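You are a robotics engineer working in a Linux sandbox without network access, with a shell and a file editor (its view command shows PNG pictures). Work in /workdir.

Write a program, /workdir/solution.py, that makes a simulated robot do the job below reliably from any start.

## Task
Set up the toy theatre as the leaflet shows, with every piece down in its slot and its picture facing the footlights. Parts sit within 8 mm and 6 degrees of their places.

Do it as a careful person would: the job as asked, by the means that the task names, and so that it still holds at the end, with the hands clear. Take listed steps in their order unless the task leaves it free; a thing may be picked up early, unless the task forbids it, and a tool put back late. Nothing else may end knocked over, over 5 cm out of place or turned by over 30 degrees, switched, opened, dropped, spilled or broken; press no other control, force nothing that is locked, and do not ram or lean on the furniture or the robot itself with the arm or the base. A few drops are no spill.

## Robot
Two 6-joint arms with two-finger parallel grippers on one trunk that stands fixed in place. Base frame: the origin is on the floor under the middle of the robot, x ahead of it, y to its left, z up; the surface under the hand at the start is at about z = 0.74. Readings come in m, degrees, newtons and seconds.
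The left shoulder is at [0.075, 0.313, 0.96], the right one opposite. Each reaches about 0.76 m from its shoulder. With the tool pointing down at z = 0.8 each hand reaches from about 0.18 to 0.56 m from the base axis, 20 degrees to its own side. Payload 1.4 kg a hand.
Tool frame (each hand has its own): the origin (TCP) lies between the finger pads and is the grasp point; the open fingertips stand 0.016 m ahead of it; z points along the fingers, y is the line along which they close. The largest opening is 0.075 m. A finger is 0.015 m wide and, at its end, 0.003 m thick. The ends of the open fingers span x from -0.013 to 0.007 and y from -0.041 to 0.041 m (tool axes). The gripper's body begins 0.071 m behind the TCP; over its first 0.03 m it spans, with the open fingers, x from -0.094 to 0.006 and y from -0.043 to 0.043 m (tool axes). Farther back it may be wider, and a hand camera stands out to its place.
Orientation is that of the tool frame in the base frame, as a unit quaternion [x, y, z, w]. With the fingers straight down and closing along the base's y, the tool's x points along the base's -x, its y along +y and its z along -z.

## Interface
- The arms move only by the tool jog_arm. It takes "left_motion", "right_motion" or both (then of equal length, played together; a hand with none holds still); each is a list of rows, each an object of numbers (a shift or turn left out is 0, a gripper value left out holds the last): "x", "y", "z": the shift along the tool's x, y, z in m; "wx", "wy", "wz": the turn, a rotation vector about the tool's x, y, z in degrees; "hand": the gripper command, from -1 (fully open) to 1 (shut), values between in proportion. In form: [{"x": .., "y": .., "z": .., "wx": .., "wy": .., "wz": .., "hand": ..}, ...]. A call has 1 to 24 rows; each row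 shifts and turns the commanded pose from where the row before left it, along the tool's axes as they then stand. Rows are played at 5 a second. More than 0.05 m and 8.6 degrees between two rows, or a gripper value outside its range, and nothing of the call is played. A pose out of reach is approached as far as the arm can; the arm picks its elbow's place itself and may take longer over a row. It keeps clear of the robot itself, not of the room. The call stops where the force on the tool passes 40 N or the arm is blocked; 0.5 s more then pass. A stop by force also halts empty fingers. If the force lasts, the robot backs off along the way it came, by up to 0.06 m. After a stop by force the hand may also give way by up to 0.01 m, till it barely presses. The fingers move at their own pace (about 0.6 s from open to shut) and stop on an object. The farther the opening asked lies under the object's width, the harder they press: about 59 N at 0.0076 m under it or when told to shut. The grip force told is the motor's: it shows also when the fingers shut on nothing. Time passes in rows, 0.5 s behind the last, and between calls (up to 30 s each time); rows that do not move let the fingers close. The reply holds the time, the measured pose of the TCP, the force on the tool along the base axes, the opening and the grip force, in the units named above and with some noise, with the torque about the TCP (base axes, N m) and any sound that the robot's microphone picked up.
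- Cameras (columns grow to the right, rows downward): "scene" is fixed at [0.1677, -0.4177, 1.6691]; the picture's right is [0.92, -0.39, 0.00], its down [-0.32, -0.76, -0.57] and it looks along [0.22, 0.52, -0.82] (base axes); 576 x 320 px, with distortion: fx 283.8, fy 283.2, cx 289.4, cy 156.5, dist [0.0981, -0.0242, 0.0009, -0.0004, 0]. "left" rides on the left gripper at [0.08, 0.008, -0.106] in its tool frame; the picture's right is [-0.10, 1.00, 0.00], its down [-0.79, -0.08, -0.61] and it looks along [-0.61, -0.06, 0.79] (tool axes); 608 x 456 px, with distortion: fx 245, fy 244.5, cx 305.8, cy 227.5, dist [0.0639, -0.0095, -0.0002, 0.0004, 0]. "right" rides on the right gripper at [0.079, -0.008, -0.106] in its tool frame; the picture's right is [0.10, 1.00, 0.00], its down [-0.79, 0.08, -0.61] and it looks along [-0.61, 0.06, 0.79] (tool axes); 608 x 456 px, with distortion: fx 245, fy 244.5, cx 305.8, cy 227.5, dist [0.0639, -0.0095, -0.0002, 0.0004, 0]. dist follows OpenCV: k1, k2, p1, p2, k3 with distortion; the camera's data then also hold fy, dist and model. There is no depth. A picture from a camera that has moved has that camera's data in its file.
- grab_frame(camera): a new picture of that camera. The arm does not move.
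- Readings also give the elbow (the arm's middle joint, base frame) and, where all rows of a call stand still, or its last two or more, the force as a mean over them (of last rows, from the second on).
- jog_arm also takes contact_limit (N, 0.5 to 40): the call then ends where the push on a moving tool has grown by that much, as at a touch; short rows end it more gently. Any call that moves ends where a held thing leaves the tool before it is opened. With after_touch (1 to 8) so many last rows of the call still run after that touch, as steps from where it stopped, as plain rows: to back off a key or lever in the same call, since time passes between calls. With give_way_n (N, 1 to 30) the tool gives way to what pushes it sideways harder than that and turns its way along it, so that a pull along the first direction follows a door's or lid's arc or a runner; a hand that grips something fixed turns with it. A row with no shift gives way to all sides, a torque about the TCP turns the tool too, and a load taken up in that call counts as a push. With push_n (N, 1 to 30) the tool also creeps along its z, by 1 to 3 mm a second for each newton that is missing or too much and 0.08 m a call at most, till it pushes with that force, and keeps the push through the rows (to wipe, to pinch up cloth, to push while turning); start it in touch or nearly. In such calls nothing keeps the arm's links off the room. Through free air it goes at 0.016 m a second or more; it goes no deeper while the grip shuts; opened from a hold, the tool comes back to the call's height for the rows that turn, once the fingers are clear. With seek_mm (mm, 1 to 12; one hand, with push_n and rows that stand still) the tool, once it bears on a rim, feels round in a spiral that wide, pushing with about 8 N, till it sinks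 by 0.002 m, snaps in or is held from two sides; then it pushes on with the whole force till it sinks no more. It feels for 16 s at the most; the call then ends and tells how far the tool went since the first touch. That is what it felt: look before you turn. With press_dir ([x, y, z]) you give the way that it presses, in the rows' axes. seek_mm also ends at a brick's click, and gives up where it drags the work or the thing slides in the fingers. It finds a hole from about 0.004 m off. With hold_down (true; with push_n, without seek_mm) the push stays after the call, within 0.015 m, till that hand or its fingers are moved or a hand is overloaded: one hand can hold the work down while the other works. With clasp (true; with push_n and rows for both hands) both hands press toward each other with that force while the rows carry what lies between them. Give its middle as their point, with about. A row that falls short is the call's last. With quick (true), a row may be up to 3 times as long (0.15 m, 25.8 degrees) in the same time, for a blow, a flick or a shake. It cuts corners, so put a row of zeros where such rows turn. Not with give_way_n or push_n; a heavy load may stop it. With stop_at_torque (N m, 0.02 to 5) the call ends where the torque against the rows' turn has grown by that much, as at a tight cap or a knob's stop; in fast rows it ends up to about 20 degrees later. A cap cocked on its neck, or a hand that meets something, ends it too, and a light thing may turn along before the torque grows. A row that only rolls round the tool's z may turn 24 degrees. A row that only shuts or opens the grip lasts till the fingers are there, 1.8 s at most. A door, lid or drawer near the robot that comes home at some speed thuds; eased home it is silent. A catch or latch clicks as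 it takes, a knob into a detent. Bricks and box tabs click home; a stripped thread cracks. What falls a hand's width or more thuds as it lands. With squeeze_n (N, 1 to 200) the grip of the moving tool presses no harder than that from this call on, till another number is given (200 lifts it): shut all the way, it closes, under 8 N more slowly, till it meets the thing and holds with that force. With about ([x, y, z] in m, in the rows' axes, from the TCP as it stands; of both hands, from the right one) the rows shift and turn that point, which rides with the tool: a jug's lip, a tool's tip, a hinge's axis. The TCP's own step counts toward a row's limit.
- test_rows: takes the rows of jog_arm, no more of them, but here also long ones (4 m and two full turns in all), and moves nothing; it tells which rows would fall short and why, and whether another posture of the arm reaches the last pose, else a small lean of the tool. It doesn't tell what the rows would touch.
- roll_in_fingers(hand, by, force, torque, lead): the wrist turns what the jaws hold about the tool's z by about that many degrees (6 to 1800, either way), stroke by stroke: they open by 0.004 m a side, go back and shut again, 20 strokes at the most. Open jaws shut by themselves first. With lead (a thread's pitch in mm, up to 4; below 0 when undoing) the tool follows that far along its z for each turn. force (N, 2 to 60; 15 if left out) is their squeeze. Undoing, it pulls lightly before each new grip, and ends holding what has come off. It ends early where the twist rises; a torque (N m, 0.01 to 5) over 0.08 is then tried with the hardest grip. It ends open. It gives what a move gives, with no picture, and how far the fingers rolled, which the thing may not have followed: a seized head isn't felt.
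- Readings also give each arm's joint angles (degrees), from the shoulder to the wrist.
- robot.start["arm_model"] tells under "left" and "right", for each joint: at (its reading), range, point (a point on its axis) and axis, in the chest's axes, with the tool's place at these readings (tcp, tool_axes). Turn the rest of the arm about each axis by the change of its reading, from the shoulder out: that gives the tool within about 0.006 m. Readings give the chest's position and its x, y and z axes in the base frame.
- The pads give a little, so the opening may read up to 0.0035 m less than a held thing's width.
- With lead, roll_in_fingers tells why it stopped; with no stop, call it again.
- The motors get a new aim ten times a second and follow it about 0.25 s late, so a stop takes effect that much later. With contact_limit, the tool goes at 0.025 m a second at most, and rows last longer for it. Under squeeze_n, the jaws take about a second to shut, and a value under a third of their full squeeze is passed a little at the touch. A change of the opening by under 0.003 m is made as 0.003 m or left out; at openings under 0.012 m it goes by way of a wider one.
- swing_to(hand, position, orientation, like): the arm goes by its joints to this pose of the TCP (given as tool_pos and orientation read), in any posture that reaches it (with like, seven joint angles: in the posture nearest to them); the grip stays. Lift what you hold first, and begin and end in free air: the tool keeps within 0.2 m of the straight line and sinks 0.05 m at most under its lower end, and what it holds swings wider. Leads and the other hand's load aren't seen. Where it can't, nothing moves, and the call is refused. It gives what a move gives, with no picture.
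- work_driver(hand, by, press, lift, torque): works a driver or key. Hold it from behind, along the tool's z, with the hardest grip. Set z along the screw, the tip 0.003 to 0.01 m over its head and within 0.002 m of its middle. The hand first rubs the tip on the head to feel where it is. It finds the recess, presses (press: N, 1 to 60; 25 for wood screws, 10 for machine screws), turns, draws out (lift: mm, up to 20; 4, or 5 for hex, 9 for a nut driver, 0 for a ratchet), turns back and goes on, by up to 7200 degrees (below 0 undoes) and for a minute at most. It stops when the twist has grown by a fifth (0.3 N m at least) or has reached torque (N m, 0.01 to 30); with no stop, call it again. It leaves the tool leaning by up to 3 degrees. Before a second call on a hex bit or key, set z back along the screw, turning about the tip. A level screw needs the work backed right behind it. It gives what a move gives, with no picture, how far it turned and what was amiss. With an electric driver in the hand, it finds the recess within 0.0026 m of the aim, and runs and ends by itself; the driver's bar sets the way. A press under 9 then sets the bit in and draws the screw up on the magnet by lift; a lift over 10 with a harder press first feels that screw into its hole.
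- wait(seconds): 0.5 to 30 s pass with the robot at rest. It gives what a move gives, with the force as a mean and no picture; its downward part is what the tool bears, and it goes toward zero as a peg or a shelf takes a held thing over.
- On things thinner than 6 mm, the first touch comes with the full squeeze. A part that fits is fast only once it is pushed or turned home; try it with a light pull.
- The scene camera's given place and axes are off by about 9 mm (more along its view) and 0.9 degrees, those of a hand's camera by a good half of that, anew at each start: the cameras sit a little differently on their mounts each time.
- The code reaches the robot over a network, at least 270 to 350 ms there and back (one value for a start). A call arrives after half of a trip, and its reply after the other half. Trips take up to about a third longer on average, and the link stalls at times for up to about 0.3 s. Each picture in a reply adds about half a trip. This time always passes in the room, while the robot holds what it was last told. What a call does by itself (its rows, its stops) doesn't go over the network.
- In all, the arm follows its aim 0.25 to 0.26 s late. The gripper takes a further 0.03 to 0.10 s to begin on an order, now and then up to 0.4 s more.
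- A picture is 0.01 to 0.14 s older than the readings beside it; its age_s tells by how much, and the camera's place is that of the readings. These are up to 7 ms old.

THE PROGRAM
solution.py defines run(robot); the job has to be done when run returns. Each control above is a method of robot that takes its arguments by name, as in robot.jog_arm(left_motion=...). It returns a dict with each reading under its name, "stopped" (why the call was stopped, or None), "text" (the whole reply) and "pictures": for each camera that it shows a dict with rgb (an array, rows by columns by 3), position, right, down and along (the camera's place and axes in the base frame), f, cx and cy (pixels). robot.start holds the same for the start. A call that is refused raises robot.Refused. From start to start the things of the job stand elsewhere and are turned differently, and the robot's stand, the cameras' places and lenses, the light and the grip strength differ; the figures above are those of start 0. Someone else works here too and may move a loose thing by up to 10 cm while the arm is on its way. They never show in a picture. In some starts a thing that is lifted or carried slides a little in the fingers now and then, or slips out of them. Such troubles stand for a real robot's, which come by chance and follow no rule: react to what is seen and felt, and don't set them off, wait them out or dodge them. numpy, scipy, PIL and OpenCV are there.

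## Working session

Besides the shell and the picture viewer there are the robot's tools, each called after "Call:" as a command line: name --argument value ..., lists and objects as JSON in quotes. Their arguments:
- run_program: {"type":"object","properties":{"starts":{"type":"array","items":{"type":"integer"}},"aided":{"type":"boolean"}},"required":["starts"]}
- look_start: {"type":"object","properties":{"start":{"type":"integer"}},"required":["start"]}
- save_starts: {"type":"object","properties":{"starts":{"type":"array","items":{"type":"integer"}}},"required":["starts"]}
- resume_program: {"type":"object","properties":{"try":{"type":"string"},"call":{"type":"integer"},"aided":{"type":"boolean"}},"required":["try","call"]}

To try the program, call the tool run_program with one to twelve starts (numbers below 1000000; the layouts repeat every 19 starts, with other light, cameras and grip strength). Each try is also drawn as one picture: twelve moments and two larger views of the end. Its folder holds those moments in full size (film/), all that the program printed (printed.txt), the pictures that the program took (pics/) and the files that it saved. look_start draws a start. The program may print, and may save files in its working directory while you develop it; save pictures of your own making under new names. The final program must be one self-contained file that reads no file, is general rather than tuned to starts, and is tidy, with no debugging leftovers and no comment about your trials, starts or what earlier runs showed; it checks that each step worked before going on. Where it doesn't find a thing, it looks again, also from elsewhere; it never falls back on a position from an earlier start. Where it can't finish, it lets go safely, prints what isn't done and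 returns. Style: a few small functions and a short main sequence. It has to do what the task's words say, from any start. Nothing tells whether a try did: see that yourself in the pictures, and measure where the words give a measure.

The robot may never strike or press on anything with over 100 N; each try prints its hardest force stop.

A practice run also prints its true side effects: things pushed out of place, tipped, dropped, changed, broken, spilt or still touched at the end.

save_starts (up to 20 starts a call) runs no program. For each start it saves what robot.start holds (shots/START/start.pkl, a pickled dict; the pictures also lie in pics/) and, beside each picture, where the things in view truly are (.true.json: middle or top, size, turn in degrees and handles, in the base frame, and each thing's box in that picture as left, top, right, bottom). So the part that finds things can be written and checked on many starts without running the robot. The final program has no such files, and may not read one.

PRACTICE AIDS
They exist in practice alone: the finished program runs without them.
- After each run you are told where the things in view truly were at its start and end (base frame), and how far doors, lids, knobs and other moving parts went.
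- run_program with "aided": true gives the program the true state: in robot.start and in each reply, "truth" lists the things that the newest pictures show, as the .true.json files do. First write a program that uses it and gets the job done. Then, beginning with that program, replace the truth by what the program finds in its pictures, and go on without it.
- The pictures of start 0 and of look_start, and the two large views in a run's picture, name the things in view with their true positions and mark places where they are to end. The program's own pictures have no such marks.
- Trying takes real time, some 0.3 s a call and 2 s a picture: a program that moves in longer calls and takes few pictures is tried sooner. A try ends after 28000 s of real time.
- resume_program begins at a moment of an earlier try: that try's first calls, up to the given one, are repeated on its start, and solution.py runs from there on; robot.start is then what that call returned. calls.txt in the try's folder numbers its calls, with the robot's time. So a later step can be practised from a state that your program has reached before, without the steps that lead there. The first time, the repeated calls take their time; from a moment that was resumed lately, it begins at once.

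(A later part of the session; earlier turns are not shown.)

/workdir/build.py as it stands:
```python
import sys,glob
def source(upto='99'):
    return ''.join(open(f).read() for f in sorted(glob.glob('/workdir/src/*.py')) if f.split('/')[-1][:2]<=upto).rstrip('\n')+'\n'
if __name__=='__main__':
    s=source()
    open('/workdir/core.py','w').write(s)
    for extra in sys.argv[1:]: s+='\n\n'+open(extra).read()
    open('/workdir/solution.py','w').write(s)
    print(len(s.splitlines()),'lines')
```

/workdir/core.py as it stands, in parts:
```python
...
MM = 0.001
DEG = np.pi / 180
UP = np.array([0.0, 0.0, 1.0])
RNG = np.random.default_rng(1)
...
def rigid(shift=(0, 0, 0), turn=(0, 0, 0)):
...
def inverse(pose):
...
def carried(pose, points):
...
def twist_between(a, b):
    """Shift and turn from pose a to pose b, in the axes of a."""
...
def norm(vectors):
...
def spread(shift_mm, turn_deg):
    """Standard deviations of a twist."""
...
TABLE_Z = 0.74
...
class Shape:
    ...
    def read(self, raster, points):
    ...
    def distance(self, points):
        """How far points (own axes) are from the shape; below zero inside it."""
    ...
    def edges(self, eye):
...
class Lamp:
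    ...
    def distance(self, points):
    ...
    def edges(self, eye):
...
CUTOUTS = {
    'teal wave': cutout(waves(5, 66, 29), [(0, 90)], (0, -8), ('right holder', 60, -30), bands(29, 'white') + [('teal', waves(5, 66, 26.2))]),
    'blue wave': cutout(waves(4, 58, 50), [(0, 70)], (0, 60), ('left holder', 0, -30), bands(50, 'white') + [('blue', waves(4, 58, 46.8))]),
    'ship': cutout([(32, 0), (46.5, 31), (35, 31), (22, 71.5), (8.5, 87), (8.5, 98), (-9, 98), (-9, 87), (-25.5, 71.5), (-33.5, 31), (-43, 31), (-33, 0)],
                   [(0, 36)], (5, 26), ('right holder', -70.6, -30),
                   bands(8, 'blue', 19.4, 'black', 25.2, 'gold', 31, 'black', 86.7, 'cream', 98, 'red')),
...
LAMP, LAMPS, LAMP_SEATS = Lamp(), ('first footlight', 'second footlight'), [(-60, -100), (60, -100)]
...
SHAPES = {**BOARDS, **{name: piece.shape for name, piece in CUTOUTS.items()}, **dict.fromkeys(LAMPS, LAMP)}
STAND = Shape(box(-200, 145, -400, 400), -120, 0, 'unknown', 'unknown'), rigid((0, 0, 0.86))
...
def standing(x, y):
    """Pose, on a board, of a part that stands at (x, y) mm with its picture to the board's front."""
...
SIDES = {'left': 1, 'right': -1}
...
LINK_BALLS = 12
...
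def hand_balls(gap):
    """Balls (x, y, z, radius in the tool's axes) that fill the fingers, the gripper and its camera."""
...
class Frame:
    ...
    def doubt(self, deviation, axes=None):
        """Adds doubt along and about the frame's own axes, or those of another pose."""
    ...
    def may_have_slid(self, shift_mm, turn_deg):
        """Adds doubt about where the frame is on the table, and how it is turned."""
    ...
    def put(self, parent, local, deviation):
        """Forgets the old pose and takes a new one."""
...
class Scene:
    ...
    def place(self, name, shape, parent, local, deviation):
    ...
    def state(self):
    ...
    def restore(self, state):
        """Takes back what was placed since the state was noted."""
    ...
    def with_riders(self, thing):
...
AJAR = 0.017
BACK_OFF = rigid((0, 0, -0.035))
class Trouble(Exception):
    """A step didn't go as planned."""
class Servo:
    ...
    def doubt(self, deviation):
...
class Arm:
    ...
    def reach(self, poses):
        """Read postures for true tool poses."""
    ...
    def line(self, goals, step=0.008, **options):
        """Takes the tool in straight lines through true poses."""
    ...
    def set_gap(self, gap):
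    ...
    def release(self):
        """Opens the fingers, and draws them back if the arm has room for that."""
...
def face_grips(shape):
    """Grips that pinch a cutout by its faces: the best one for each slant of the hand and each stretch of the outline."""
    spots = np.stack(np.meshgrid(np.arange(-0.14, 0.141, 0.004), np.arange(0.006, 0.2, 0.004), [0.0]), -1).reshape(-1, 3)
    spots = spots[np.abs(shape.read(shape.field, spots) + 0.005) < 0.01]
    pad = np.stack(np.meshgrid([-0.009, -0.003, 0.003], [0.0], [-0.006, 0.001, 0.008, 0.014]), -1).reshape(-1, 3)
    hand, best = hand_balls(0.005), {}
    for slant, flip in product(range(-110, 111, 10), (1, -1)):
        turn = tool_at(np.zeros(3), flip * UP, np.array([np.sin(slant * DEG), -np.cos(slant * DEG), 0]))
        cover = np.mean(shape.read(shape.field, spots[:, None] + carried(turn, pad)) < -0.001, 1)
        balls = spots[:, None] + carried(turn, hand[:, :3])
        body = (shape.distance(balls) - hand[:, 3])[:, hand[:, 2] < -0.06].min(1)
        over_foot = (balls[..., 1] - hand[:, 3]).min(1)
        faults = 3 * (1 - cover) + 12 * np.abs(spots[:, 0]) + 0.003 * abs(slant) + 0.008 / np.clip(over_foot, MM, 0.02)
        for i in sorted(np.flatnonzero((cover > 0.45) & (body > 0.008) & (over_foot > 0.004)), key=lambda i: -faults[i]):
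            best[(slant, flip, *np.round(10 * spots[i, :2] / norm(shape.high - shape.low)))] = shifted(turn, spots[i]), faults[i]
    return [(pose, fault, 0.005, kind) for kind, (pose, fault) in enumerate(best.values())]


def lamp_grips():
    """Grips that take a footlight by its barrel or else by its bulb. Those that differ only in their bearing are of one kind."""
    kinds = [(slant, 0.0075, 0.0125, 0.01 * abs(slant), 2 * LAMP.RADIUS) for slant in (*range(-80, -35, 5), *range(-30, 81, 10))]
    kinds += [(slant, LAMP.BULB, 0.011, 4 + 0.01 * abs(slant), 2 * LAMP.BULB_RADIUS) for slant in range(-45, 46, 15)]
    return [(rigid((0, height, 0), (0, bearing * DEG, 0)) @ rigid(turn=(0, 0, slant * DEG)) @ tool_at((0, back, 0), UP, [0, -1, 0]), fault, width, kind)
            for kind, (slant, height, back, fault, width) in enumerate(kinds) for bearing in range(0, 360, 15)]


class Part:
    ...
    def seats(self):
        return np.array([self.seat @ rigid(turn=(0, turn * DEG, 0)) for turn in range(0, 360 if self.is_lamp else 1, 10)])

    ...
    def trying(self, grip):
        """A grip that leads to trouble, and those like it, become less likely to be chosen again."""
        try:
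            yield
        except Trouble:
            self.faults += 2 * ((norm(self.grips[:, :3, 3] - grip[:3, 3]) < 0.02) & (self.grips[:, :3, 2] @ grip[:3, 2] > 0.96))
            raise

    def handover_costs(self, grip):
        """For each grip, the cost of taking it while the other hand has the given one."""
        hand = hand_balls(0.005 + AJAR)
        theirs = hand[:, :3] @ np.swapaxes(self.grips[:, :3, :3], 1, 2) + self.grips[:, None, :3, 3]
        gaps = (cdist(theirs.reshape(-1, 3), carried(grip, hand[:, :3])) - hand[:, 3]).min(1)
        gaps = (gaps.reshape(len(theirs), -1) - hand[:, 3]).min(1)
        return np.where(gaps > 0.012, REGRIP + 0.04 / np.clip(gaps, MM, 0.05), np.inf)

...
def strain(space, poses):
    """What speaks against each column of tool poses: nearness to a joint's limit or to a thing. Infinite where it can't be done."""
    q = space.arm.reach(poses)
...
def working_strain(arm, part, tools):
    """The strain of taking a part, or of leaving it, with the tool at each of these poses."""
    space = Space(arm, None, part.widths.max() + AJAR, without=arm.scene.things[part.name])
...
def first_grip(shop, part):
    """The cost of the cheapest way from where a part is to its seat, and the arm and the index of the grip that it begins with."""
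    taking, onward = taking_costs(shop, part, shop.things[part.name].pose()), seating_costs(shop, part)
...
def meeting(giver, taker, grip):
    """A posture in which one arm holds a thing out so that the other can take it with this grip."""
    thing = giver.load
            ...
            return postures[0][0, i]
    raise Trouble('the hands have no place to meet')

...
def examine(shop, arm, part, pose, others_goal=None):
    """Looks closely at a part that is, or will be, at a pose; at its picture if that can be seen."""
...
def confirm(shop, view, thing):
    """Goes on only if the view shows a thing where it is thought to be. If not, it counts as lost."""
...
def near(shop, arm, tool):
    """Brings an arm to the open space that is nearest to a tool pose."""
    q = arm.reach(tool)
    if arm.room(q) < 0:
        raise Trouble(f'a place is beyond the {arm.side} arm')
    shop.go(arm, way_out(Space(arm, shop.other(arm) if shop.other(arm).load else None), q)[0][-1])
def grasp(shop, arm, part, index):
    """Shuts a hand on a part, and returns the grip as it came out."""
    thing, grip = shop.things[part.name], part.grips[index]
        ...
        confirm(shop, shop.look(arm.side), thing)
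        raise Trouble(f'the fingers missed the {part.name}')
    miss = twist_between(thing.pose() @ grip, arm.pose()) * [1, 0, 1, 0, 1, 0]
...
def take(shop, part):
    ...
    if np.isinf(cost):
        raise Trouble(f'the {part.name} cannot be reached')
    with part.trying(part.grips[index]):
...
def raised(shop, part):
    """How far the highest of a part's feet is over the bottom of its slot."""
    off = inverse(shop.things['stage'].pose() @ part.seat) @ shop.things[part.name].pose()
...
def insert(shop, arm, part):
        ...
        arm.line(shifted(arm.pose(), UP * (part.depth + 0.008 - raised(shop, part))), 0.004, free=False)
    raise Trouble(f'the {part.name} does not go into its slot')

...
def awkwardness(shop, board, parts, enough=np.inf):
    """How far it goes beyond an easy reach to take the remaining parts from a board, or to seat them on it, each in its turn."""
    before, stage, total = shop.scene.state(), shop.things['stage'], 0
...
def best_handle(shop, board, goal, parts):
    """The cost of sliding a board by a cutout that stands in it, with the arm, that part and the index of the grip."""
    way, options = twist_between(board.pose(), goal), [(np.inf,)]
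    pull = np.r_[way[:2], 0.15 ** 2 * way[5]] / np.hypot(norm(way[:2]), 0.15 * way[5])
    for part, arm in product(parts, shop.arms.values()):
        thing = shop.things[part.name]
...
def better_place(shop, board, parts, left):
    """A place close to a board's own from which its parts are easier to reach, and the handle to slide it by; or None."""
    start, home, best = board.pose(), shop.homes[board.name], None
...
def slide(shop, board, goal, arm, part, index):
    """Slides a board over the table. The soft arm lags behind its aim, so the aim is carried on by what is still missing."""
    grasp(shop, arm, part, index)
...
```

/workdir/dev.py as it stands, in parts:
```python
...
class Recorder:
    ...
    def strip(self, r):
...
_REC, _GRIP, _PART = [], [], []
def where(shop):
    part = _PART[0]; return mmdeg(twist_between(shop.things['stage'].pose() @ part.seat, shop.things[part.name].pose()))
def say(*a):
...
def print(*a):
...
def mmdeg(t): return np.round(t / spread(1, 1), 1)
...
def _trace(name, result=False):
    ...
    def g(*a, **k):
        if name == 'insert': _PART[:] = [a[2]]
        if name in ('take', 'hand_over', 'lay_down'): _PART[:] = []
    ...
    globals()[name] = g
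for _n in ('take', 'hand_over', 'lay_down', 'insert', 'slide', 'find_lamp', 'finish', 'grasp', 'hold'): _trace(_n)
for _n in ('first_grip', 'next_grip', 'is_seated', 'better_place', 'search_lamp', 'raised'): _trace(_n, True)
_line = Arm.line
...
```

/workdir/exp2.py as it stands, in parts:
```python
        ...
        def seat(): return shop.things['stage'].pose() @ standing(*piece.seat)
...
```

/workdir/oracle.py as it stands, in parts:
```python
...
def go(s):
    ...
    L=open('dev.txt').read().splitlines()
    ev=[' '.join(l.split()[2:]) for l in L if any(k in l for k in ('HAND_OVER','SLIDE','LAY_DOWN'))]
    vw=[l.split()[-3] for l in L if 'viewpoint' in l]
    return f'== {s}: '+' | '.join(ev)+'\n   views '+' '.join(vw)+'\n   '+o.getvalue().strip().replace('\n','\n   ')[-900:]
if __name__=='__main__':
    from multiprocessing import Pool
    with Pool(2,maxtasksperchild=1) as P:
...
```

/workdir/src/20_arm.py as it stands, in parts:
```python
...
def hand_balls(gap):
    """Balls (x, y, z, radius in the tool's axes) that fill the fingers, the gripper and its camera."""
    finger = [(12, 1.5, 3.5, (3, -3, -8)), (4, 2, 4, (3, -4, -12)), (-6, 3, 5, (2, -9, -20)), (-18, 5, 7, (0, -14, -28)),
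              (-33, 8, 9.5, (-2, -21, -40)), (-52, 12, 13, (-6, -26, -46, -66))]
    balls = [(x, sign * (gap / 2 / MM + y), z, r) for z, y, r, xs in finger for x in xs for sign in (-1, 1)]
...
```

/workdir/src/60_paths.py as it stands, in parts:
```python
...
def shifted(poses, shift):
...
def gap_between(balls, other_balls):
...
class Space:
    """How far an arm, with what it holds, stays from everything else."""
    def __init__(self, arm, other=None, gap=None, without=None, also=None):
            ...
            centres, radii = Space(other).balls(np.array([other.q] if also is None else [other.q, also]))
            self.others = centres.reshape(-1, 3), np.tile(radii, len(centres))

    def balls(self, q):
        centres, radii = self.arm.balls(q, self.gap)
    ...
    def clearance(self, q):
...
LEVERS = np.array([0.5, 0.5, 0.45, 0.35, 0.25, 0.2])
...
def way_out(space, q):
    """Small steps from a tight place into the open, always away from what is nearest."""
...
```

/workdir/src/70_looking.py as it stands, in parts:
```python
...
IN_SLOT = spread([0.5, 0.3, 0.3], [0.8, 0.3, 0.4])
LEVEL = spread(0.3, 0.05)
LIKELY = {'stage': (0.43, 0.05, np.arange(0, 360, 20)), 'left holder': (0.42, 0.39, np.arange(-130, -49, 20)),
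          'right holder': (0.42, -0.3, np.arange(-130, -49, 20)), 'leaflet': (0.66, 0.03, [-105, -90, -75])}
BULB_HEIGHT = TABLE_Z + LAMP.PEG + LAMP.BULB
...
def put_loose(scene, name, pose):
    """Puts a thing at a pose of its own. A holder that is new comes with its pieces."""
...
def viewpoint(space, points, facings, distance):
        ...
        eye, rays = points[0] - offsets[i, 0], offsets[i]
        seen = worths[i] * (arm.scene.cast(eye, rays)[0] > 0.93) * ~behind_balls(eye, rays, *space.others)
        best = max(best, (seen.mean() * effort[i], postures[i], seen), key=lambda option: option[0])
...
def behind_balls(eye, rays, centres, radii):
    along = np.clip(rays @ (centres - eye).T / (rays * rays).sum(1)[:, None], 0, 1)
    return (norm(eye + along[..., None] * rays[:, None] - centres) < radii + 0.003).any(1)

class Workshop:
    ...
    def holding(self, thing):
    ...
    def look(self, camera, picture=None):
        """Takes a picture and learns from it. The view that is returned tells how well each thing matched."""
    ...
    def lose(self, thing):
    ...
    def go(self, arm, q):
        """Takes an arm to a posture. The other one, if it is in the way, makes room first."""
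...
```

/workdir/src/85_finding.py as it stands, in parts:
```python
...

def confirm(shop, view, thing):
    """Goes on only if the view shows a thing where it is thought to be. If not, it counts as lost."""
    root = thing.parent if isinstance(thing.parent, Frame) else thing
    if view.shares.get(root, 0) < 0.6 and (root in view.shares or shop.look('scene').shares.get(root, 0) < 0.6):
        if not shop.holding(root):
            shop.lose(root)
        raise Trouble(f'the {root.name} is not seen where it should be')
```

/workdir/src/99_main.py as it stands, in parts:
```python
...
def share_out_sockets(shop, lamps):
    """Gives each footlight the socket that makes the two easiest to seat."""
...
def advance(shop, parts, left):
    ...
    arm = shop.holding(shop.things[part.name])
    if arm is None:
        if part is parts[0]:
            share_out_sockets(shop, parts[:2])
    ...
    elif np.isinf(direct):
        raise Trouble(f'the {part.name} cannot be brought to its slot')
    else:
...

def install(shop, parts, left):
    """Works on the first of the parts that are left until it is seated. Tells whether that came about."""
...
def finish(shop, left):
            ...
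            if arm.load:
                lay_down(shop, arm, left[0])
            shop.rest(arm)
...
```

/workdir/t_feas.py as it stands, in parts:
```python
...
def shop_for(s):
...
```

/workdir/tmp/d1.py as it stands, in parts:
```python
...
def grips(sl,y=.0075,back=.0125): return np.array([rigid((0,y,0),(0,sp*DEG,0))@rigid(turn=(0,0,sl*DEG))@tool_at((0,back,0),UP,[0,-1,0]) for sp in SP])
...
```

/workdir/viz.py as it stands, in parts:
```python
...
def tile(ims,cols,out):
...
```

```bash
cd /workdir && cat > src/80_grips.py <<'E'


# ---------------------------------------------------------------- choosing grips
# Costs come in arrays with a row for each arm and a column for each grip. What can't be done costs infinity.

REGRIP, HANDOVER = 5.0, 9.0


def tool_at(point, y, z):
    pose = rigid(point)
    pose[:3, :3] = np.c_[np.cross(y, z), y, z]
    return pose


def face_grips(shape):
    """Grips that pinch a cutout by its faces: the best one for each slant of the hand and each stretch of the outline."""
    spots = np.stack(np.meshgrid(np.arange(-0.14, 0.141, 0.004), np.arange(0.006, 0.2, 0.004), [0.0]), -1).reshape(-1, 3)
    spots = spots[np.abs(shape.read(shape.field, spots) + 0.005) < 0.01]
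    pad = np.stack(np.meshgrid([-0.009, -0.003, 0.003], [0.0], [-0.006, 0.001, 0.008, 0.014]), -1).reshape(-1, 3)
    hand, best = hand_balls(0.005), {}
    for slant, flip in product(range(-110, 111, 10), (1, -1)):
        turn = tool_at(np.zeros(3), flip * UP, np.array([np.sin(slant * DEG), -np.cos(slant * DEG), 0]))
        cover = np.mean(shape.read(shape.field, spots[:, None] + carried(turn, pad)) < -0.001, 1)
        balls = spots[:, None] + carried(turn, hand[:, :3])
        body = (shape.distance(balls) - hand[:, 3])[:, hand[:, 2] < -0.06].min(1)
        over_foot = (balls[..., 1] - hand[:, 3]).min(1)
        faults = 3 * (1 - cover) + 12 * np.abs(spots[:, 0]) + 0.003 * abs(slant) + 0.008 / np.clip(over_foot, MM, 0.02)
        for i in sorted(np.flatnonzero((cover > 0.45) & (body > 0.008) & (over_foot > 0.004)), key=lambda i: -faults[i]):
            best[(slant, flip, *np.round(10 * spots[i, :2] / norm(shape.high - shape.low)))] = shifted(turn, spots[i]), faults[i], 0.005
    return best.values()


def lamp_grips():
    """Grips that take a footlight by its barrel or else by its bulb."""
    kinds = [(slant, 0.0075, 0.0125, 0, 2 * LAMP.RADIUS) for slant in range(-80, 81, 5)]
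    kinds += [(slant, LAMP.BULB, 0.012, 4, 2 * LAMP.BULB_RADIUS) for slant in range(-45, 46, 5)]
    return [(rigid((0, height, 0), (0, 0, slant * DEG)) @ tool_at((0, back, 0), UP, [0, -1, 0]), fault + 0.01 * abs(slant), width)
            for slant, height, back, fault, width in kinds]


class Part:
    """Something to be seated: its place on the stage, the turns that leave it as it is, and its grips (tool poses in its own axes)."""

    def __init__(self, name, place):
        self.name, self.shape, self.seat = name, SHAPES[name], standing(*place)
        self.is_lamp, self.depth = self.shape is LAMP, -self.shape.low[1]
        self.turns = np.array([rigid(turn=(0, turn * DEG, 0)) for turn in range(0, 360 if self.is_lamp else 1, 15)])
        self.grips, self.faults, self.widths = map(np.array, zip(*(lamp_grips() if self.is_lamp else face_grips(self.shape))))
        self.points = self.shape.balls()[0]
        self.feet = self.points[self.points[:, 1] < self.points[:, 1].min() + MM]

    @contextmanager
    def trying(self, index):
        """A grip that leads to trouble, and those like it, become less likely to be chosen again."""
        try:
            yield
        except Trouble:
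            grip = self.grips[index]
            self.faults += 1.5 * ((norm(self.grips[:, :3, 3] - grip[:3, 3]) < 0.02) & (self.grips[:, :3, 2] @ grip[:3, 2] > 0.96))
            raise

    def handover_costs(self, grip):
        """For each grip, the cost of taking it while the other hand has the given one."""
        hand = hand_balls(0.005 + AJAR)
        theirs = hand[:, :3] @ np.swapaxes(self.grips[:, :3, :3], 1, 2) + self.grips[:, None, :3, 3]
        gaps = (cdist(theirs.reshape(-1, 3), carried(grip, hand[:, :3])) - hand[:, 3]).min(1)
        gaps = (gaps.reshape(len(theirs), -1) - hand[:, 3]).min(1)
        return np.where(gaps > 0.012, HANDOVER + 0.08 / np.clip(gaps, MM, 0.05), np.inf)

    @cached_property
    def all_handover_costs(self):
        return np.array([self.handover_costs(grip) for grip in self.grips])


def strain(space, poses):
    """What speaks against each column of tool poses: nearness to a joint's limit or to a thing."""
    q = space.arm.reach(poses)
    room, clear = space.arm.room(q).min(0), np.zeros(q.shape[1])
    reached = room > 2 * DEG
    clear[reached] = space.clearance(q[:, reached].reshape(-1, 6)).reshape(len(q), -1).min(0)
    return np.where(clear > 1.5 * MM, 10 * MM / np.maximum(clear, MM) + 8 * DEG / np.maximum(room, DEG), np.inf)


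def working_strain(arm, part, tools):
    """The strain of taking a part, or of leaving it, with the tool at each of these poses."""
    space = Space(arm, None, part.widths.max() + AJAR, without=arm.scene.things[part.name])
    poses = np.array([tools, shifted(tools, UP * (part.depth + 0.008)), tools @ BACK_OFF]).reshape(3, -1, 4, 4)
    return strain(space, poses).reshape(tools.shape[:-2])


def costs_at(shop, part, pose):
    return np.array([working_strain(arm, part, pose @ part.turns[:, None] @ part.grips).min(0) for arm in shop.arms.values()])


def best_turn(arm, part, pose, grip):
    """The strain of one grip on a part at a pose, and the turn of the part that suits it best."""
    costs = working_strain(arm, part, pose @ part.turns @ grip)
    return costs.min(), part.turns[np.argmin(costs)]


def gap_around(shop, points, but):
    return min(shape.distance(carried(inverse(pose), points)).min()
               for shape, pose in [(thing.shape, thing.pose()) for thing in shop.things.values() if thing not in but] + [STAND])


def rests(shop, part):
    """Where a part can wait while the grip is changed: a free slot that fits it, or for a footlight the table. Boards and poses on them."""
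    thing = shop.things[part.name]
    if part.is_lamp:
        places = [(None, rigid((x, y, TABLE_Z + LAMP.RADIUS), (0, 0, RNG.uniform(0, 2 * np.pi))))
                  for x, y in thing.pose()[:2, 3] * [0, 0.6] + RNG.uniform((0.22, -0.3), (0.5, 0.3), (250, 2))]
    else:
        tabs = CUTOUTS[part.name].tabs
        places = [(shop.things[board], standing(x + middle, y) @ rigid(turn=(0, turn, 0)))
                  for piece in CUTOUTS.values() for middle, length in piece.tabs if len(tabs) == 1 and 0 <= length - tabs[0][1] <= 10
                  for board, x, y in (piece.stock, ('stage', *piece.seat)) for turn in (0, np.pi)]
    return [(board, pose) for board, pose in places
            if gap_around(shop, carried(on_board(board, pose), part.points), (thing, board)) > 0.015 + 0.02 * part.is_lamp][:60]


def on_board(board, pose):
    return board.pose() @ pose if board else pose


def by_rests(shop, part, seating):
    """For each rest: its board and pose, the costs of leaving the part there, and the cost of going on from there to the seat."""
    for board, pose in rests(shop, part):
        leaving = costs_at(shop, part, on_board(board, pose))
        yield board, pose, leaving, REGRIP + (board is shop.things['stage']) + (leaving + part.faults + seating).min()


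def with_handover(part, seating):
    return np.minimum(seating, (part.all_handover_costs + (part.faults + seating[::-1])[:, None]).min(2))


def first_grip(shop, part):
    """The cost of the cheapest way from where a part is to its seat, and the arm and the index of the grip that it begins with."""
    taking = costs_at(shop, part, shop.things[part.name].pose()) + part.faults
    onward = seating = costs_at(shop, part, shop.things['stage'].pose() @ part.seat)
    if np.isfinite(taking.min()) and (taking + onward).min() > taking.min() + seating.min() + REGRIP:
        onward = np.min([seating] + [leaving + rest for _, _, leaving, rest in by_rests(shop, part, seating)], 0)
    for handovers in (1, 2):
        if not part.is_lamp and (taking + onward).min() > taking.min() + seating.min() + handovers * HANDOVER + 2:
            onward = with_handover(part, onward)
    side, index = np.unravel_index(np.argmin(taking + onward), taking.shape)
    return (taking + onward).min(), list(shop.arms.values())[side], index


def random_poses(low, high, count):
    poses = np.tile(np.eye(4), (count, 1, 1))
    poses[:, :3, :3], poses[:, :3, 3] = Rotation.from_quat(RNG.standard_normal((count, 4))).as_matrix(), RNG.uniform(low, high, (count, 3))
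    return poses


def meeting(giver, taker, grip):
    """A posture in which one arm holds a thing out so that the other can take it with this grip."""
    thing = giver.load
    tools = random_poses((0.22, -0.25, 0.88), (0.5, 0.25, 1.2), 60000)
    ways = [np.array([poses, poses @ BACK_OFF]) for poses in (tools, tools @ thing.local @ grip)]
    postures = [arm.reach(way) for arm, way in zip((giver, taker), ways)]
    room = np.minimum(giver.room(postures[0]), taker.room(postures[1])).min(0)
    good = np.argsort(-room)[:min(250, (room > 5 * DEG).sum())]
    spaces = Space(giver), Space(taker, None, 0.005 + AJAR, without=thing)
    costs = sum(3 * strain(space, way[:, good]) for space, way in zip(spaces, ways)) + norm((postures[0][0, good] - giver.q) * LEVERS)
    for i in good[np.argsort(costs)][:np.isfinite(costs).sum()]:
        (mine, radii), theirs = giver.balls(postures[0][:, i]), taker.balls(postures[1][:, i], 0.005 + AJAR)
        radii = radii + 0.015 * (np.arange(len(radii)) >= len(radii) - LINK_BALLS)
        if gap_between((mine.reshape(-1, 3), np.tile(radii, 2)), (theirs[0].reshape(-1, 3), np.tile(theirs[1], 2))) > 0.008:
            return postures[0][0, i]
    raise Trouble('the hands have no place to meet')
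E
cat > src/90_actions.py <<'E'


# ---------------------------------------------------------------- handling things

TAPS = np.array([(0, 0), (0, 0), (0, 1.5), (0, -1.5), (1.5, 0), (-1.5, 0), (0, 3), (0, -3)]) * MM
IN_HAND = spread([1.2, 0.2, 1.2], [0.3, 1.2, 0.3])


def near(shop, arm, tool):
    """Brings an arm to the open space that is nearest to a tool pose."""
    q = arm.reach(tool)
    if arm.room(q) < 0:
        raise Trouble(f'a place is beyond the {arm.side} arm')
    shop.go(arm, way_out(Space(arm, shop.other(arm) if shop.other(arm).load else None), q)[0][-1])


def grasp(shop, arm, part, index):
    """Shuts a hand on a part, and returns the grip as it came out."""
    thing = shop.things[part.name]
    grip = best_turn(arm, part, thing.pose(), part.grips[index])[1] @ part.grips[index]
    arm.set_gap(part.widths[index] + AJAR)
    near(shop, arm, thing.pose() @ grip @ BACK_OFF)
    view = shop.look(arm.side)
    if not shop.holding(thing):
        confirm(shop, view, thing)
    shop.go(arm, arm.reach(thing.pose() @ grip @ BACK_OFF))
    shop.look(arm.side)
    arm.line(thing.pose() @ grip, 0.005)
    arm.set_gap(0)
    if abs(arm.gap + MM - part.widths[index]) > 2.2 * MM:
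        arm.release()
        confirm(shop, shop.look(arm.side), thing)
        raise Trouble(f'the fingers missed the {part.name}')
    miss = twist_between(thing.pose() @ grip, arm.pose()) * [1, 0, 1, 0, 1, 0]
    return grip @ rigid(miss[:3], miss[3:])


def hold(arm, thing, grip):
    thing.put(arm.link, inverse(grip), spread(0, 2 * (thing.shape is LAMP)))
    thing.doubt(IN_HAND, arm.pose())
    arm.load = thing
    arm.servo.doubt(0.15 * DEG)


def take(shop, part):
    cost, arm, index = first_grip(shop, part)
    if np.isinf(cost):
        raise Trouble(f'the {part.name} cannot be reached')
    with part.trying(index):
        hold(arm, shop.things[part.name], grasp(shop, arm, part, index))
        arm.line(shifted(arm.pose(), UP * (part.depth + 0.008)), 0.004, free=False)


def hand_over(shop, giver, part, index):
    thing, taker = giver.load, shop.other(giver)
    with part.trying(index):
        shop.go(giver, meeting(giver, taker, part.grips[index]))
        confirm(shop, examine(shop, taker, part, thing.pose()), thing)
        hold(taker, thing, grasp(shop, taker, part, index))
        giver.release()


def lay_down(shop, arm, part, pose):
    thing = arm.load
    pose = pose @ best_turn(arm, part, pose, inverse(thing.local))[1]
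    near(shop, arm, shifted(pose @ inverse(thing.local), UP * 0.015))
    shop.look(arm.side)
    arm.line([shifted(pose @ inverse(thing.local), UP * z) for z in (0.015, MM)], 0.004)
    put_loose(shop.scene, part.name, pose).may_have_slid(3, 6)
    arm.release()


def raised(part, pose, place):
    """How far the highest of a part's feet is over the bottom of its slot."""
    return (carried(pose, part.feet) - carried(place, part.feet))[:, 2].max()


def insert(shop, arm, part, board, place):
    """Lowers a held part into a slot, lightly, while the other hand watches. Where it meets the rim, it is lifted and tried again."""
    def tool(height, aside=(0, 0)):
        return board.pose() @ rigid((*aside, height)) @ place @ turn @ inverse(thing.local)

    def left_to_go():
        return raised(part, thing.pose(), board.pose() @ place)

    thing, other, hover = arm.load, shop.other(arm), part.depth + 0.008
    turn = best_turn(arm, part, board.pose() @ place, inverse(thing.local))[1]
    near(shop, arm, tool(hover))
    confirm(shop, shop.look(arm.side), board)
    confirm(shop, examine(shop, other, part, tool(part.depth) @ thing.local, arm.reach(tool(part.depth))), thing)
    if np.isinf(working_strain(arm, part, tool(0))):
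        raise Trouble(f'the {part.name} has shifted in the fingers')
    shop.go(arm, arm.reach(tool(hover)))
    for aside in TAPS:
        shop.look(other.side)
        confirm(shop, shop.look(arm.side), board)
        arm.line([tool(part.depth + 0.004, aside), tool(part.depth - 0.01, aside)], 0.003, free=False)
        shop.look(other.side)
        if left_to_go() < part.depth - 0.0065:
            arm.line(tool(-MM), 0.003, free=False)
            if left_to_go() < 0.005:
                thing.put(board, place, IN_SLOT)
                arm.release()
                return check_slot(shop, part, board, place)
        arm.line(shifted(arm.pose(), UP * (hover - left_to_go())), 0.004, free=False)
    raise Trouble(f'the {part.name} does not go into its slot')


def check_slot(shop, part, board, place):
    """Measures whether a part has come to rest down in a slot."""
    thing = shop.things[part.name]
    arms = sorted(shop.arms.values(), key=lambda arm: -norm(arm.pose()[:3, 3] - thing.pose()[:3, 3]))
    for attempt, arm in enumerate(arms[:1] + arms[::-1]):
        thing.put(board, place, spread([2, 4, 1], 1.5))
        view = examine(shop, arm, part, thing.pose()) if attempt else shop.look(arm.side)
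        confirm(shop, view, board)
        if view.shares.get(thing, 0) > 0.65:
            if raised(part, thing.local, place) > 0.004 or norm(carried(thing.local, part.points) - carried(place, part.points)).max() > 0.008:
                raise Trouble(f'the {part.name} is not down in its slot')
            thing.put(board, shifted(place, [thing.local[0, 3] - place[0, 3], 0, 0]), IN_SLOT)
            return
    shop.lose(thing)
    raise Trouble(f'the {part.name} is not seen in its slot')


def carry_on(shop, arm, part):
    """Seats a held part, or else changes the grip in the cheapest way. Tells whether the part is seated."""
    stage, grip = shop.things['stage'], inverse(arm.load.local)
    direct = best_turn(arm, part, stage.pose() @ part.seat, grip)[0]
    options = [(direct, insert, (stage, part.seat))]
    if direct > REGRIP:
        seating = costs_at(shop, part, stage.pose() @ part.seat)
        options += [(best_turn(arm, part, on_board(board, pose), grip)[0] + rest, *((insert, (board, pose)) if board else (lay_down, (pose,))))
                    for board, pose, _, rest in by_rests(shop, part, seating)]
        for handovers in (1, 2):
            if not part.is_lamp and min(option[0] for option in options) > seating.min() + handovers * HANDOVER + 2:
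                onward = with_handover(part, seating) if handovers > 1 else seating
                costs = part.handover_costs(grip) + part.faults + onward[list(SIDES).index(shop.other(arm).side)]
                options.append((costs.min(), hand_over, (np.argmin(costs),)))
    cost, action, arguments = best = min(options, key=lambda option: option[0])
    if np.isinf(cost):
        raise Trouble(f'the {part.name} cannot be brought to its slot')
    action(shop, arm, part, *arguments)
    return best is options[0]


def put_aside(shop, arm, part):
    """Leaves a held part on a free spot of the table, as low down as the grip allows."""
    poses = random_poses((0.2, -0.55, 0), (0.55, 0.55, 0), 4000)
    poses[:, 2, 3] = TABLE_Z + (LAMP.RADIUS if part.is_lamp else 0.003) - (poses[:, 2, :3] @ part.points.T).min(1)
    heights = poses[:, 2, 3] + poses[:, 2, :3] @ part.points.mean(0)
    costs = strain(Space(arm), shifted(poses @ inverse(arm.load.local), UP * 0.006)[None]) + 100 * heights
    if np.isinf(costs.min()):
        raise Trouble(f'there is no room for the {part.name}')
    lay_down(shop, arm, part, poses[np.argmin(costs)])


# ---------------------------------------------------------------- bringing a board within reach

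SLIDE_LIMIT, TURN_LIMIT = 0.042, 22


def awkwardness(shop, board, parts, enough=np.inf):
    """How far it goes beyond an easy reach to take the remaining parts from a board, or to seat them on it, each in its turn."""
    before, stage, total = shop.scene.state(), shop.things['stage'], 0
    for part in parts:
        thing = shop.things[part.name]
        if board in (stage, thing.parent) and total < enough:
            costs = costs_at(shop, part, stage.pose() @ part.seat if board is stage else thing.pose()) + part.faults - part.faults.min()
            total += np.clip(costs.min() - 3.5, 0, 15)
        thing.parent, thing.local = stage, part.seat
    shop.scene.restore(before)
    return total


def slides_freely(shop, board, goal):
    moving, way = shop.scene.with_riders(board), twist_between(board.pose(), goal)
    points = np.vstack([board.shape.edges(None)[0][::5]] + [carried(thing.local, thing.shape.balls()[0]) for thing in moving[1:]])
    gaps = [gap_around(shop, carried(board.pose() @ rigid(way[:3] * t, way[3:] * t), points), moving) for t in np.linspace(0, 1, 4)]
    return min(gaps) > min(gaps[0] - MM, 0.01)


def best_handle(shop, board, goal, parts):
    """The cost of sliding a board by a cutout that stands in it, with the arm, that part and the index of the grip.

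    The pinch bears little torque, so the grip should lie on the line along which the table's friction acts.
    """
    start, way, options = board.pose(), twist_between(board.pose(), goal), [(np.inf,)]
    pull = np.r_[way[:2], 0.15 ** 2 * way[5]] / np.hypot(norm(way[:2]), 0.15 * way[5])
    for part, arm in product(parts, shop.arms.values()):
        thing = shop.things.get(part.name)
        if thing and thing.parent is board and not part.is_lamp:
            x, y, height = (thing.local @ part.grips)[:, :3, 3].T
            costs = part.faults / 3 + 60 * np.abs(pull[2] - x * pull[1] + y * pull[0]) + 40 * height
            for board.local in (goal, start):
                tools = thing.pose() @ part.grips
                costs += strain(Space(arm, None, 0.005 + AJAR, without=thing), np.array([tools, tools @ BACK_OFF]))
            options.append((costs.min(), arm, part, np.argmin(costs)))
    return min(options, key=lambda option: option[0])


def better_place(shop, board, parts, left):
    """A place close to a board's own from which its parts are easier to reach, and the handle to slide it by; or None."""
    start, home, best = board.pose(), shop.homes[board.name], None
    least = awkwardness(shop, board, left)
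    shifts = [np.zeros(3)] + [size * SLIDE_LIMIT * np.array([-np.cos(a), np.sin(a), 0]) for size in (0.5, 1) for a in np.arange(-2, 3) * 35 * DEG]
    for shift, turn in product(shifts if least > 2 else [], np.array([0, -0.5, 0.5, -1, 1]) * TURN_LIMIT * DEG):
        goal = shifted(home @ rigid(turn=(0, 0, turn)), shift)
        if norm(twist_between(start, goal) * [1, 1, 0, 0, 0, 0.15]) > 0.01 and slides_freely(shop, board, goal):
            board.local = goal
            cost = 1 + awkwardness(shop, board, left, least)
            board.local = start
            handle = best_handle(shop, board, goal, parts) if cost < least else (np.inf,)
            if cost + handle[0] / 4 < least:
                least, best = cost + handle[0] / 4, (goal, *handle[1:])
    return best


def slide(shop, board, goal, arm, part, index):
    """Slides a board over the table. The soft arm lags behind its aim, so the aim is carried on by what is still missing."""
    with part.trying(index):
        grasp(shop, arm, part, index)
    held, lead = inverse(board.pose()) @ arm.pose(), np.eye(4)
    try:
        for _ in range(3):
            arm.line(goal @ lead @ held, 0.003, free=False)
            x, y, _, _, _, turn = twist_between(board.pose(), arm.pose() @ inverse(held))
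            board.local = board.local @ rigid((x, y, 0), (0, 0, turn))
            board.may_have_slid(6, 3)
            confirm(shop, shop.look(arm.side), board)
            x, y, _, _, _, turn = twist_between(board.pose(), goal)
            if np.hypot(x, y) < 0.004 and abs(turn) < 2.5 * DEG:
                break
            lead = lead @ rigid(0.7 * np.clip([x, y, 0], -0.015, 0.015), (0, 0, 0.7 * np.clip(turn, -8 * DEG, 8 * DEG)))
    finally:
        arm.line(arm.pose(), free=False)
        arm.release()
        board.may_have_slid(2, 1)
    shop.look(arm.side)


def bring_within_reach(shop, parts, left):
    for name in ('stage', 'left holder', 'right holder'):
        plan = better_place(shop, shop.things[name], parts, left)
        if plan:
            slide(shop, shop.things[name], *plan)
E
python3 - <<'E'
def sub(f,a,b):
    s=open(f).read(); assert s.count(a)==1,(f,a,s.count(a)); open(f,'w').write(s.replace(a,b))
s=open('src/99_main.py').read()
a=s.index("    if arm is None:\n"); b=s.index("def install")
s=s[:a]+'''    if arm:
        return carry_on(shop, arm, part)
    if part is parts[0]:
        share_out_sockets(shop, parts[:2])
    if not part.is_lamp:
        bring_within_reach(shop, parts, left)
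    take(shop, part)
    return False


'''+s[b:]
s=s.replace("lay_down(shop, arm, left[0])","put_aside(shop, arm, left[0])")
open('src/99_main.py','w').write(s)
sub('src/60_paths.py',"""            self.others = centres.reshape(-1, 3), np.tile(radii, len(centres))
""","""            self.others = centres.reshape(-1, 3), np.tile(radii, len(centres))
            self.screen = other.balls(other.q if also is None else also)
""")
sub('src/70_looking.py',"*space.others)","*space.screen)")
sub('src/70_looking.py',"radii + 0.003)","radii)")
sub('dev.py',"if name == 'insert': _PART[:] = [a[2]]","if name == 'insert': _PART[:] = a[2:5]")
sub('dev.py',"part = _PART[0]; return mmdeg(twist_between(shop.things['stage'].pose() @ part.seat, shop.things[part.name].pose()))","part, board, place = _PART; return mmdeg(twist_between(board.pose() @ place, shop.things[part.name].pose()))")
sub('dev.py',"'next_grip', 'is_seated', ","")
sub('dev.py',"'grasp', 'hold')","'grasp', 'hold', 'check_slot')")
sub('oracle.py',"""if any(k in l for k in ('HAND_OVER','SLIDE','LAY_DOWN'))]""","""if any(k in l for k in ('HAND_OVER','SLIDE','LAY_DOWN'))]
    ins=[' '.join(l.split()[3:]) for l in L if 'INSERT' in l]; ev+=['REST '+a for a,b in zip(ins,ins[1:]) if a.split()[1]==b.split()[1]]""")
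sub('oracle.py',"""o.getvalue().strip().replace('\\n','\\n   ')[-900:]""","""'\\n   '.join(dict.fromkeys(o.getvalue().strip().splitlines()))[-900:]""")
E
python3 build.py; time OPENBLAS_NUM_THREADS=1 python3 oracle.py 0 13 3 15
```

```text
1925 lines
== 0: REST right lighthouse right holder [-71. -30. 0.] | REST right cliff right holder [-71. -30. 0.]
   views 0.00 0.36 0.46 0.32 0.63 0.50 0.44 0.38 0.45 0.50 0.37 0.24 0.46
   [218] The theatre is set up.
   calls 219 robot 627 real 39 cpu 40
== 13: 
   views 
   [8] first footlight: the first footlight cannot be reached
   [10] Not done: first footlight, second footlight, teal wave, blue wave, ship, castle, lighthouse, tree, cliff, sky, arch
   calls 11 robot 25 real 54 cpu 54
== 3: 
   views 0.00
   [21] second footlight: the second footlight cannot be reached
   [23] Not done: second footlight, teal wave, blue wave, ship, castle, lighthouse, tree, cliff, sky, arch
   calls 24 robot 58 real 18 cpu 18
== 15: LAY_DOWN left first footlight [227. 325. 749.] | HAND_OVER left sky 43 | REST right lighthouse right holder [-71. -30. 0.]
   views 0.91 0.85 0.74 0.64 0.68 0.77 0.85 0.83 0.87 0.86 0.35 0.34 0.49
   [221] The theatre is set up.
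   calls 222 robot 612 real 61 cpu 61
real	1m56.463s
user	2m52.047s
sys	0m1.950s
```

```bash
cd /workdir && python3 - <<'E'
def sub(f,a,b):
    s=open(f).read(); assert s.count(a)==1,(f,a,s.count(a)); open(f,'w').write(s.replace(a,b))
sub('src/20_arm.py',"""    finger = [(12, 1.5, 3.5, (3, -3, -8)), (4, 2, 4, (3, -4, -12)), (-6, 3, 5, (2, -9, -20)), (-18, 5, 7, (0, -14, -28)),
              (-33, 8, 9.5, (-2, -21, -40)), (-52, 12, 13, (-6, -26, -46, -66))]""","""    finger = [(13, 1.5, 3, (3.5, -0.5, -4.5)), (5, 2, 4, (3, -4, -10.5)), (-6, 3, 5, (2, -8, -19)), (-18, 5, 7, (0, -14, -27)),
              (-33, 8, 9.5, (-2, -20, -38)), (-52, 12, 13, (-6, -26, -46, -66))]""")
E
cat > tmp/d1.py <<'E'
from d4 import *
for s,n,side in ((3,1,'right'),(13,0,'left')):
    shop=shop_for(s); th=shop.things[LAMPS[n]]; arm=shop.arms[side]; part=Part(LAMPS[n],(0,0))
    T=(th.pose()@part.turns[:,None]@part.grips).reshape(-1,4,4); q=arm.reach(np.array([T,shifted(T,UP*.022),T@BACK_OFF])); room=arm.room(q).min(0); sp=Space(arm,None,.035,without=th); c=sp.clearance(q.reshape(-1,6)).reshape(3,-1).min(0)
    for i in np.argsort(-np.minimum(c*1000,room/DEG))[:8]:
        g=sp.gaps(q[:,i]); k=np.unravel_index(g.argmin(),g.shape); G=part.grips[i%len(part.grips)]
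        print(s,part.widths[i%len(part.grips)],round(np.arctan2(G[0,2],-G[1,2])/DEG),i//len(part.grips)*15,q[0,i]/DEG,round(room[i]/DEG,1),round(c[i]*1000,1),k,sp.balls(q[:,i])[0][k]*1000)
E
python3 tmp/d1.py | sed 's/np.int64//g'
```

```text
3 0.014 -25 180 [  2.3   4.8 152.5  -2.2  -1.    2.1] 12.5 2.6 ((0), (5)) [ 322.5 -272.   774. ]
3 0.014 5 180 [  1.6  27.4 119.9  37.6   0.1   1.6] 42.6 2.5 ((0), (5)) [ 322.4 -272.   771.6]
3 0.014 -20 180 [  2.2   7.7 147.2   5.1  -0.7   2. ] 17.8 2.5 ((0), (5)) [ 322.6 -272.   773.6]
3 0.014 -15 180 [  2.   11.1 141.8  12.   -0.5   2. ] 23.2 2.4 ((0), (5)) [ 322.6 -272.   773.2]
3 0.014 -10 180 [  1.9  14.9 136.4  18.7  -0.3   1.9] 28.6 2.3 ((0), (5)) [ 322.6 -272.   772.8]
3 0.014 -5 180 [  1.8  18.9 131.   25.2  -0.2   1.8] 34.0 2.3 ((0), (5)) [ 322.6 -272.   772.4]
3 0.014 0 180 [  1.7  23.1 125.5  31.5  -0.    1.7] 39.5 2.3 ((0), (5)) [ 322.5 -272.   772. ]
3 0.014 -25 195 [ -0.    5.  152.1  -1.3   6.3 -13.7] 12.9 1.2 ((0), (4)) [ 327.3 -308.2  774. ]
13 0.014 -10 180 [ 22.3  -5.5 159.4  16.8  -3.8  22. ] 5.6 1.8 ((0), (4)) [207.6 345.  772.8]
13 0.014 -5 180 [ 20.4  -0.4 155.1  20.6  -1.7  20.4] 9.9 1.8 ((0), (4)) [207.6 345.  772.4]
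13 0.014 0 180 [ 18.9   4.7 150.7  24.5  -0.   18.9] 14.3 1.8 ((0), (4)) [207.5 345.  772. ]
13 0.014 5 180 [ 17.5   9.8 146.4  28.6   1.5  17.5] 18.6 1.8 ((0), (4)) [207.4 345.  771.6]
13 0.014 5 165 [ 13.6   8.6 147.9  27.9   2.4  28.5] 17.1 1.5 ((0), (5)) [212.2 381.2 771.6]
13 0.014 0 165 [ 15.8   3.7 151.8  24.4  -0.   30.8] 13.2 1.5 ((0), (5)) [212.3 381.2 772. ]
13 0.014 -10 165 [ 21.3  -5.6 159.4  18.1  -5.9  35.9] 5.6 1.3 ((0), (5)) [212.4 381.2 772.8]
13 0.014 -5 165 [ 18.3  -1.  155.7  21.1  -2.7  33.2] 9.3 1.3 ((0), (5)) [212.3 381.2 772.4]
```

```bash
cd /workdir && python3 - <<'E'
def sub(f,a,b):
    s=open(f).read(); assert s.count(a)==1,(f,a,s.count(a)); open(f,'w').write(s.replace(a,b))
s=open('src/85_finding.py').read()
s=s[:s.index('def confirm')]+'''def confirm(shop, view, thing):
    """Goes on only if a view shows a thing where it is thought to be. If not, it counts as lost."""
    root = thing.parent if isinstance(thing.parent, Frame) else thing
    if shop.holding(root):
        if view.shares.get(root, 1) < 0.6:
            raise Trouble(f'the {root.name} is not seen in the hand')
    elif (view if root in view.shares else shop.look('scene')).shares.get(root, 0) < 0.6:
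        shop.lose(root)
        raise Trouble(f'the {root.name} is not seen where it was')
'''
open('src/85_finding.py','w').write(s)
sub('src/80_grips.py','360 if self.is_lamp else 1, 15)','360 if self.is_lamp else 1, 10)')
sub('src/80_grips.py','for slant in range(-45, 46, 5)]','for slant in range(-40, 41, 10)]')
sub('src/80_grips.py','for slant in range(-80, 81, 5)]','for slant in (*range(-80, -40, 5), *range(-40, 81, 10))]')
E
time OPENBLAS_NUM_THREADS=1 python3 oracle.py
```

```text
< truncated: earlier output is in /tmp/bash_jobs.1000/9118bc9a393c/stdout >
ached
   [23] Not done: second footlight, teal wave, blue wave, ship, castle, lighthouse, tree, cliff, sky, arch
   calls 24 robot 58 real 18 cpu 18
== 4: SLIDE right holder [ 427. -303. 772.] right ship 357 | REST right teal wave stage [ 0. -8. 0.] | REST left castle stage [-100. -36. 0.] | REST right lighthouse right holder [-71. -30. 0.]
   views 0.00 0.00 0.37 0.62 0.65 0.71 0.83 0.88 0.78 0.87 0.92 0.85 0.30 0.48
   [241] The theatre is set up.
   calls 242 robot 687 real 76 cpu 76
== 5: REST right lighthouse stage [100. -36. 0.]
   views 0.00 0.43 0.88 0.64 0.69 0.75 0.91 0.92 0.90 0.93 0.40 0.50
   [204] The theatre is set up.
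   calls 205 robot 578 real 38 cpu 37
== 6: SLIDE right holder [ 430. -360. 772.] right ship 357 | HAND_OVER right teal wave 183 | REST left castle stage [-100. -36. 0.] | REST right lighthouse stage [-100. -36. 0.] | REST right lighthouse stage [-100. -36. 0.]
   views 0.00 0.81 0.68 0.81 0.76 0.70 0.79 0.79 0.53 0.49 0.78 0.87 0.71 0.37 0.49
   [145] lighthouse: no free way for the left arm
   [240] The theatre is set up.
   calls 241 robot 674 real 73 cpu 72
== 7: SLIDE stage [495. -19. 788.] left teal wave 178 | SLIDE left holder [445. 297. 772.] left blue wave 121 | SLIDE stage [475. -34. 788.] right blue wave 6 | LAY_DOWN right lighthouse [324. 429. 759.] | REST left castle stage [-100. -36. 0.]
   views 0.00 0.95 0.82 0.68 0.70 0.80 0.78
   ht to its slot
   [156] lighthouse: the lighthouse cannot be brought to its slot
   [157] lighthouse: the lighthouse cannot be brought to its slot
   [158] lighthouse: the lighthouse cannot be brought to its slot
   [159] lighthouse: the lighthouse cannot be brought to its slot
   [160] lighthouse: the lighthouse cannot be brought to its slot
   [161] lighthouse: the lighthouse cannot be brought to its slot
   [162] lighthouse: the lighthouse cannot be brought to its slot
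   [163] lighthouse: the lighthouse cannot be brought to its slot
   [164] lighthouse: the lighthouse cannot be brought to its slot
   [165] lighthouse: the lighthouse cannot be brought to its slot
   [166] lighthouse: the lighthouse cannot be brought to its slot
   [167] lighthouse: the lighthouse cannot be brought to its slot
   [178] Not done: lighthouse, tree, cliff, sky, arch
   calls 179 robot 467 real 122 cpu 121
== 8: 
   views 0.00
   [20] second footlight: the second footlight cannot be reached
   [22] Not done: second footlight, teal wave, blue wave, ship, castle, lighthouse, tree, cliff, sky, arch
   calls 23 robot 55 real 89 cpu 88
== 9: HAND_OVER left sky 42 | REST left castle stage [-100. -36. 0.] | REST right lighthouse stage [100. -36. 0.]
   views 0.56 0.00 0.82 0.69 0.79 0.81 0.89 0.88 0.90 0.92 0.89 0.43 0.36 0.44
   [226] The theatre is set up.
   calls 227 robot 634 real 46 cpu 46
== 10: SLIDE left holder [423. 440. 772.] left blue wave 49 | HAND_OVER left sky 453 | REST left castle right holder [-71. -30. 0.]
   views 0.00 0.40 0.38 0.70 0.74 0.48 0.38 0.30 0.65 0.60 0.30 0.23 0.47
   [238] The theatre is set up.
   calls 239 robot 694 real 48 cpu 48
== 11: 
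   views 
   [8] first footlight: the first footlight cannot be reached
   [10] Not done: first footlight, second footlight, teal wave, blue wave, ship, castle, lighthouse, tree, cliff, sky, arch
   calls 11 robot 25 real 141 cpu 140
== 12: HAND_OVER left sky 38 | REST right lighthouse stage [100. -36. 0.]
   views 0.57 0.00 0.75 0.60 0.77 0.81 0.83 0.76 0.89 0.86 0.37 0.37 0.48
   [212] The theatre is set up.
   calls 213 robot 606 real 35 cpu 35
== 13: REST left castle left holder [-60. 30. 0.] | REST right lighthouse right holder [-71. -30. 0.]
   views 0.00 0.00 0.60 0.70 0.69 0.33 0.87 0.42 0.77 0.77 0.78 0.35 0.42
   [226] The theatre is set up.
   calls 227 robot 668 real 40 cpu 41
== 14: SLIDE left holder [456. 392. 772.] left blue wave 124 | HAND_OVER left arch 79
   views 0.00 0.66 0.74 0.42 0.69 0.30 0.71 0.46 0.71 0.25 0.47 0.42
   [205] The theatre is set up.
   calls 206 robot 589 real 59 cpu 59
Still running in the background as job /tmp/bash_jobs.1000/9118bc9a393c (pid 3718).
```

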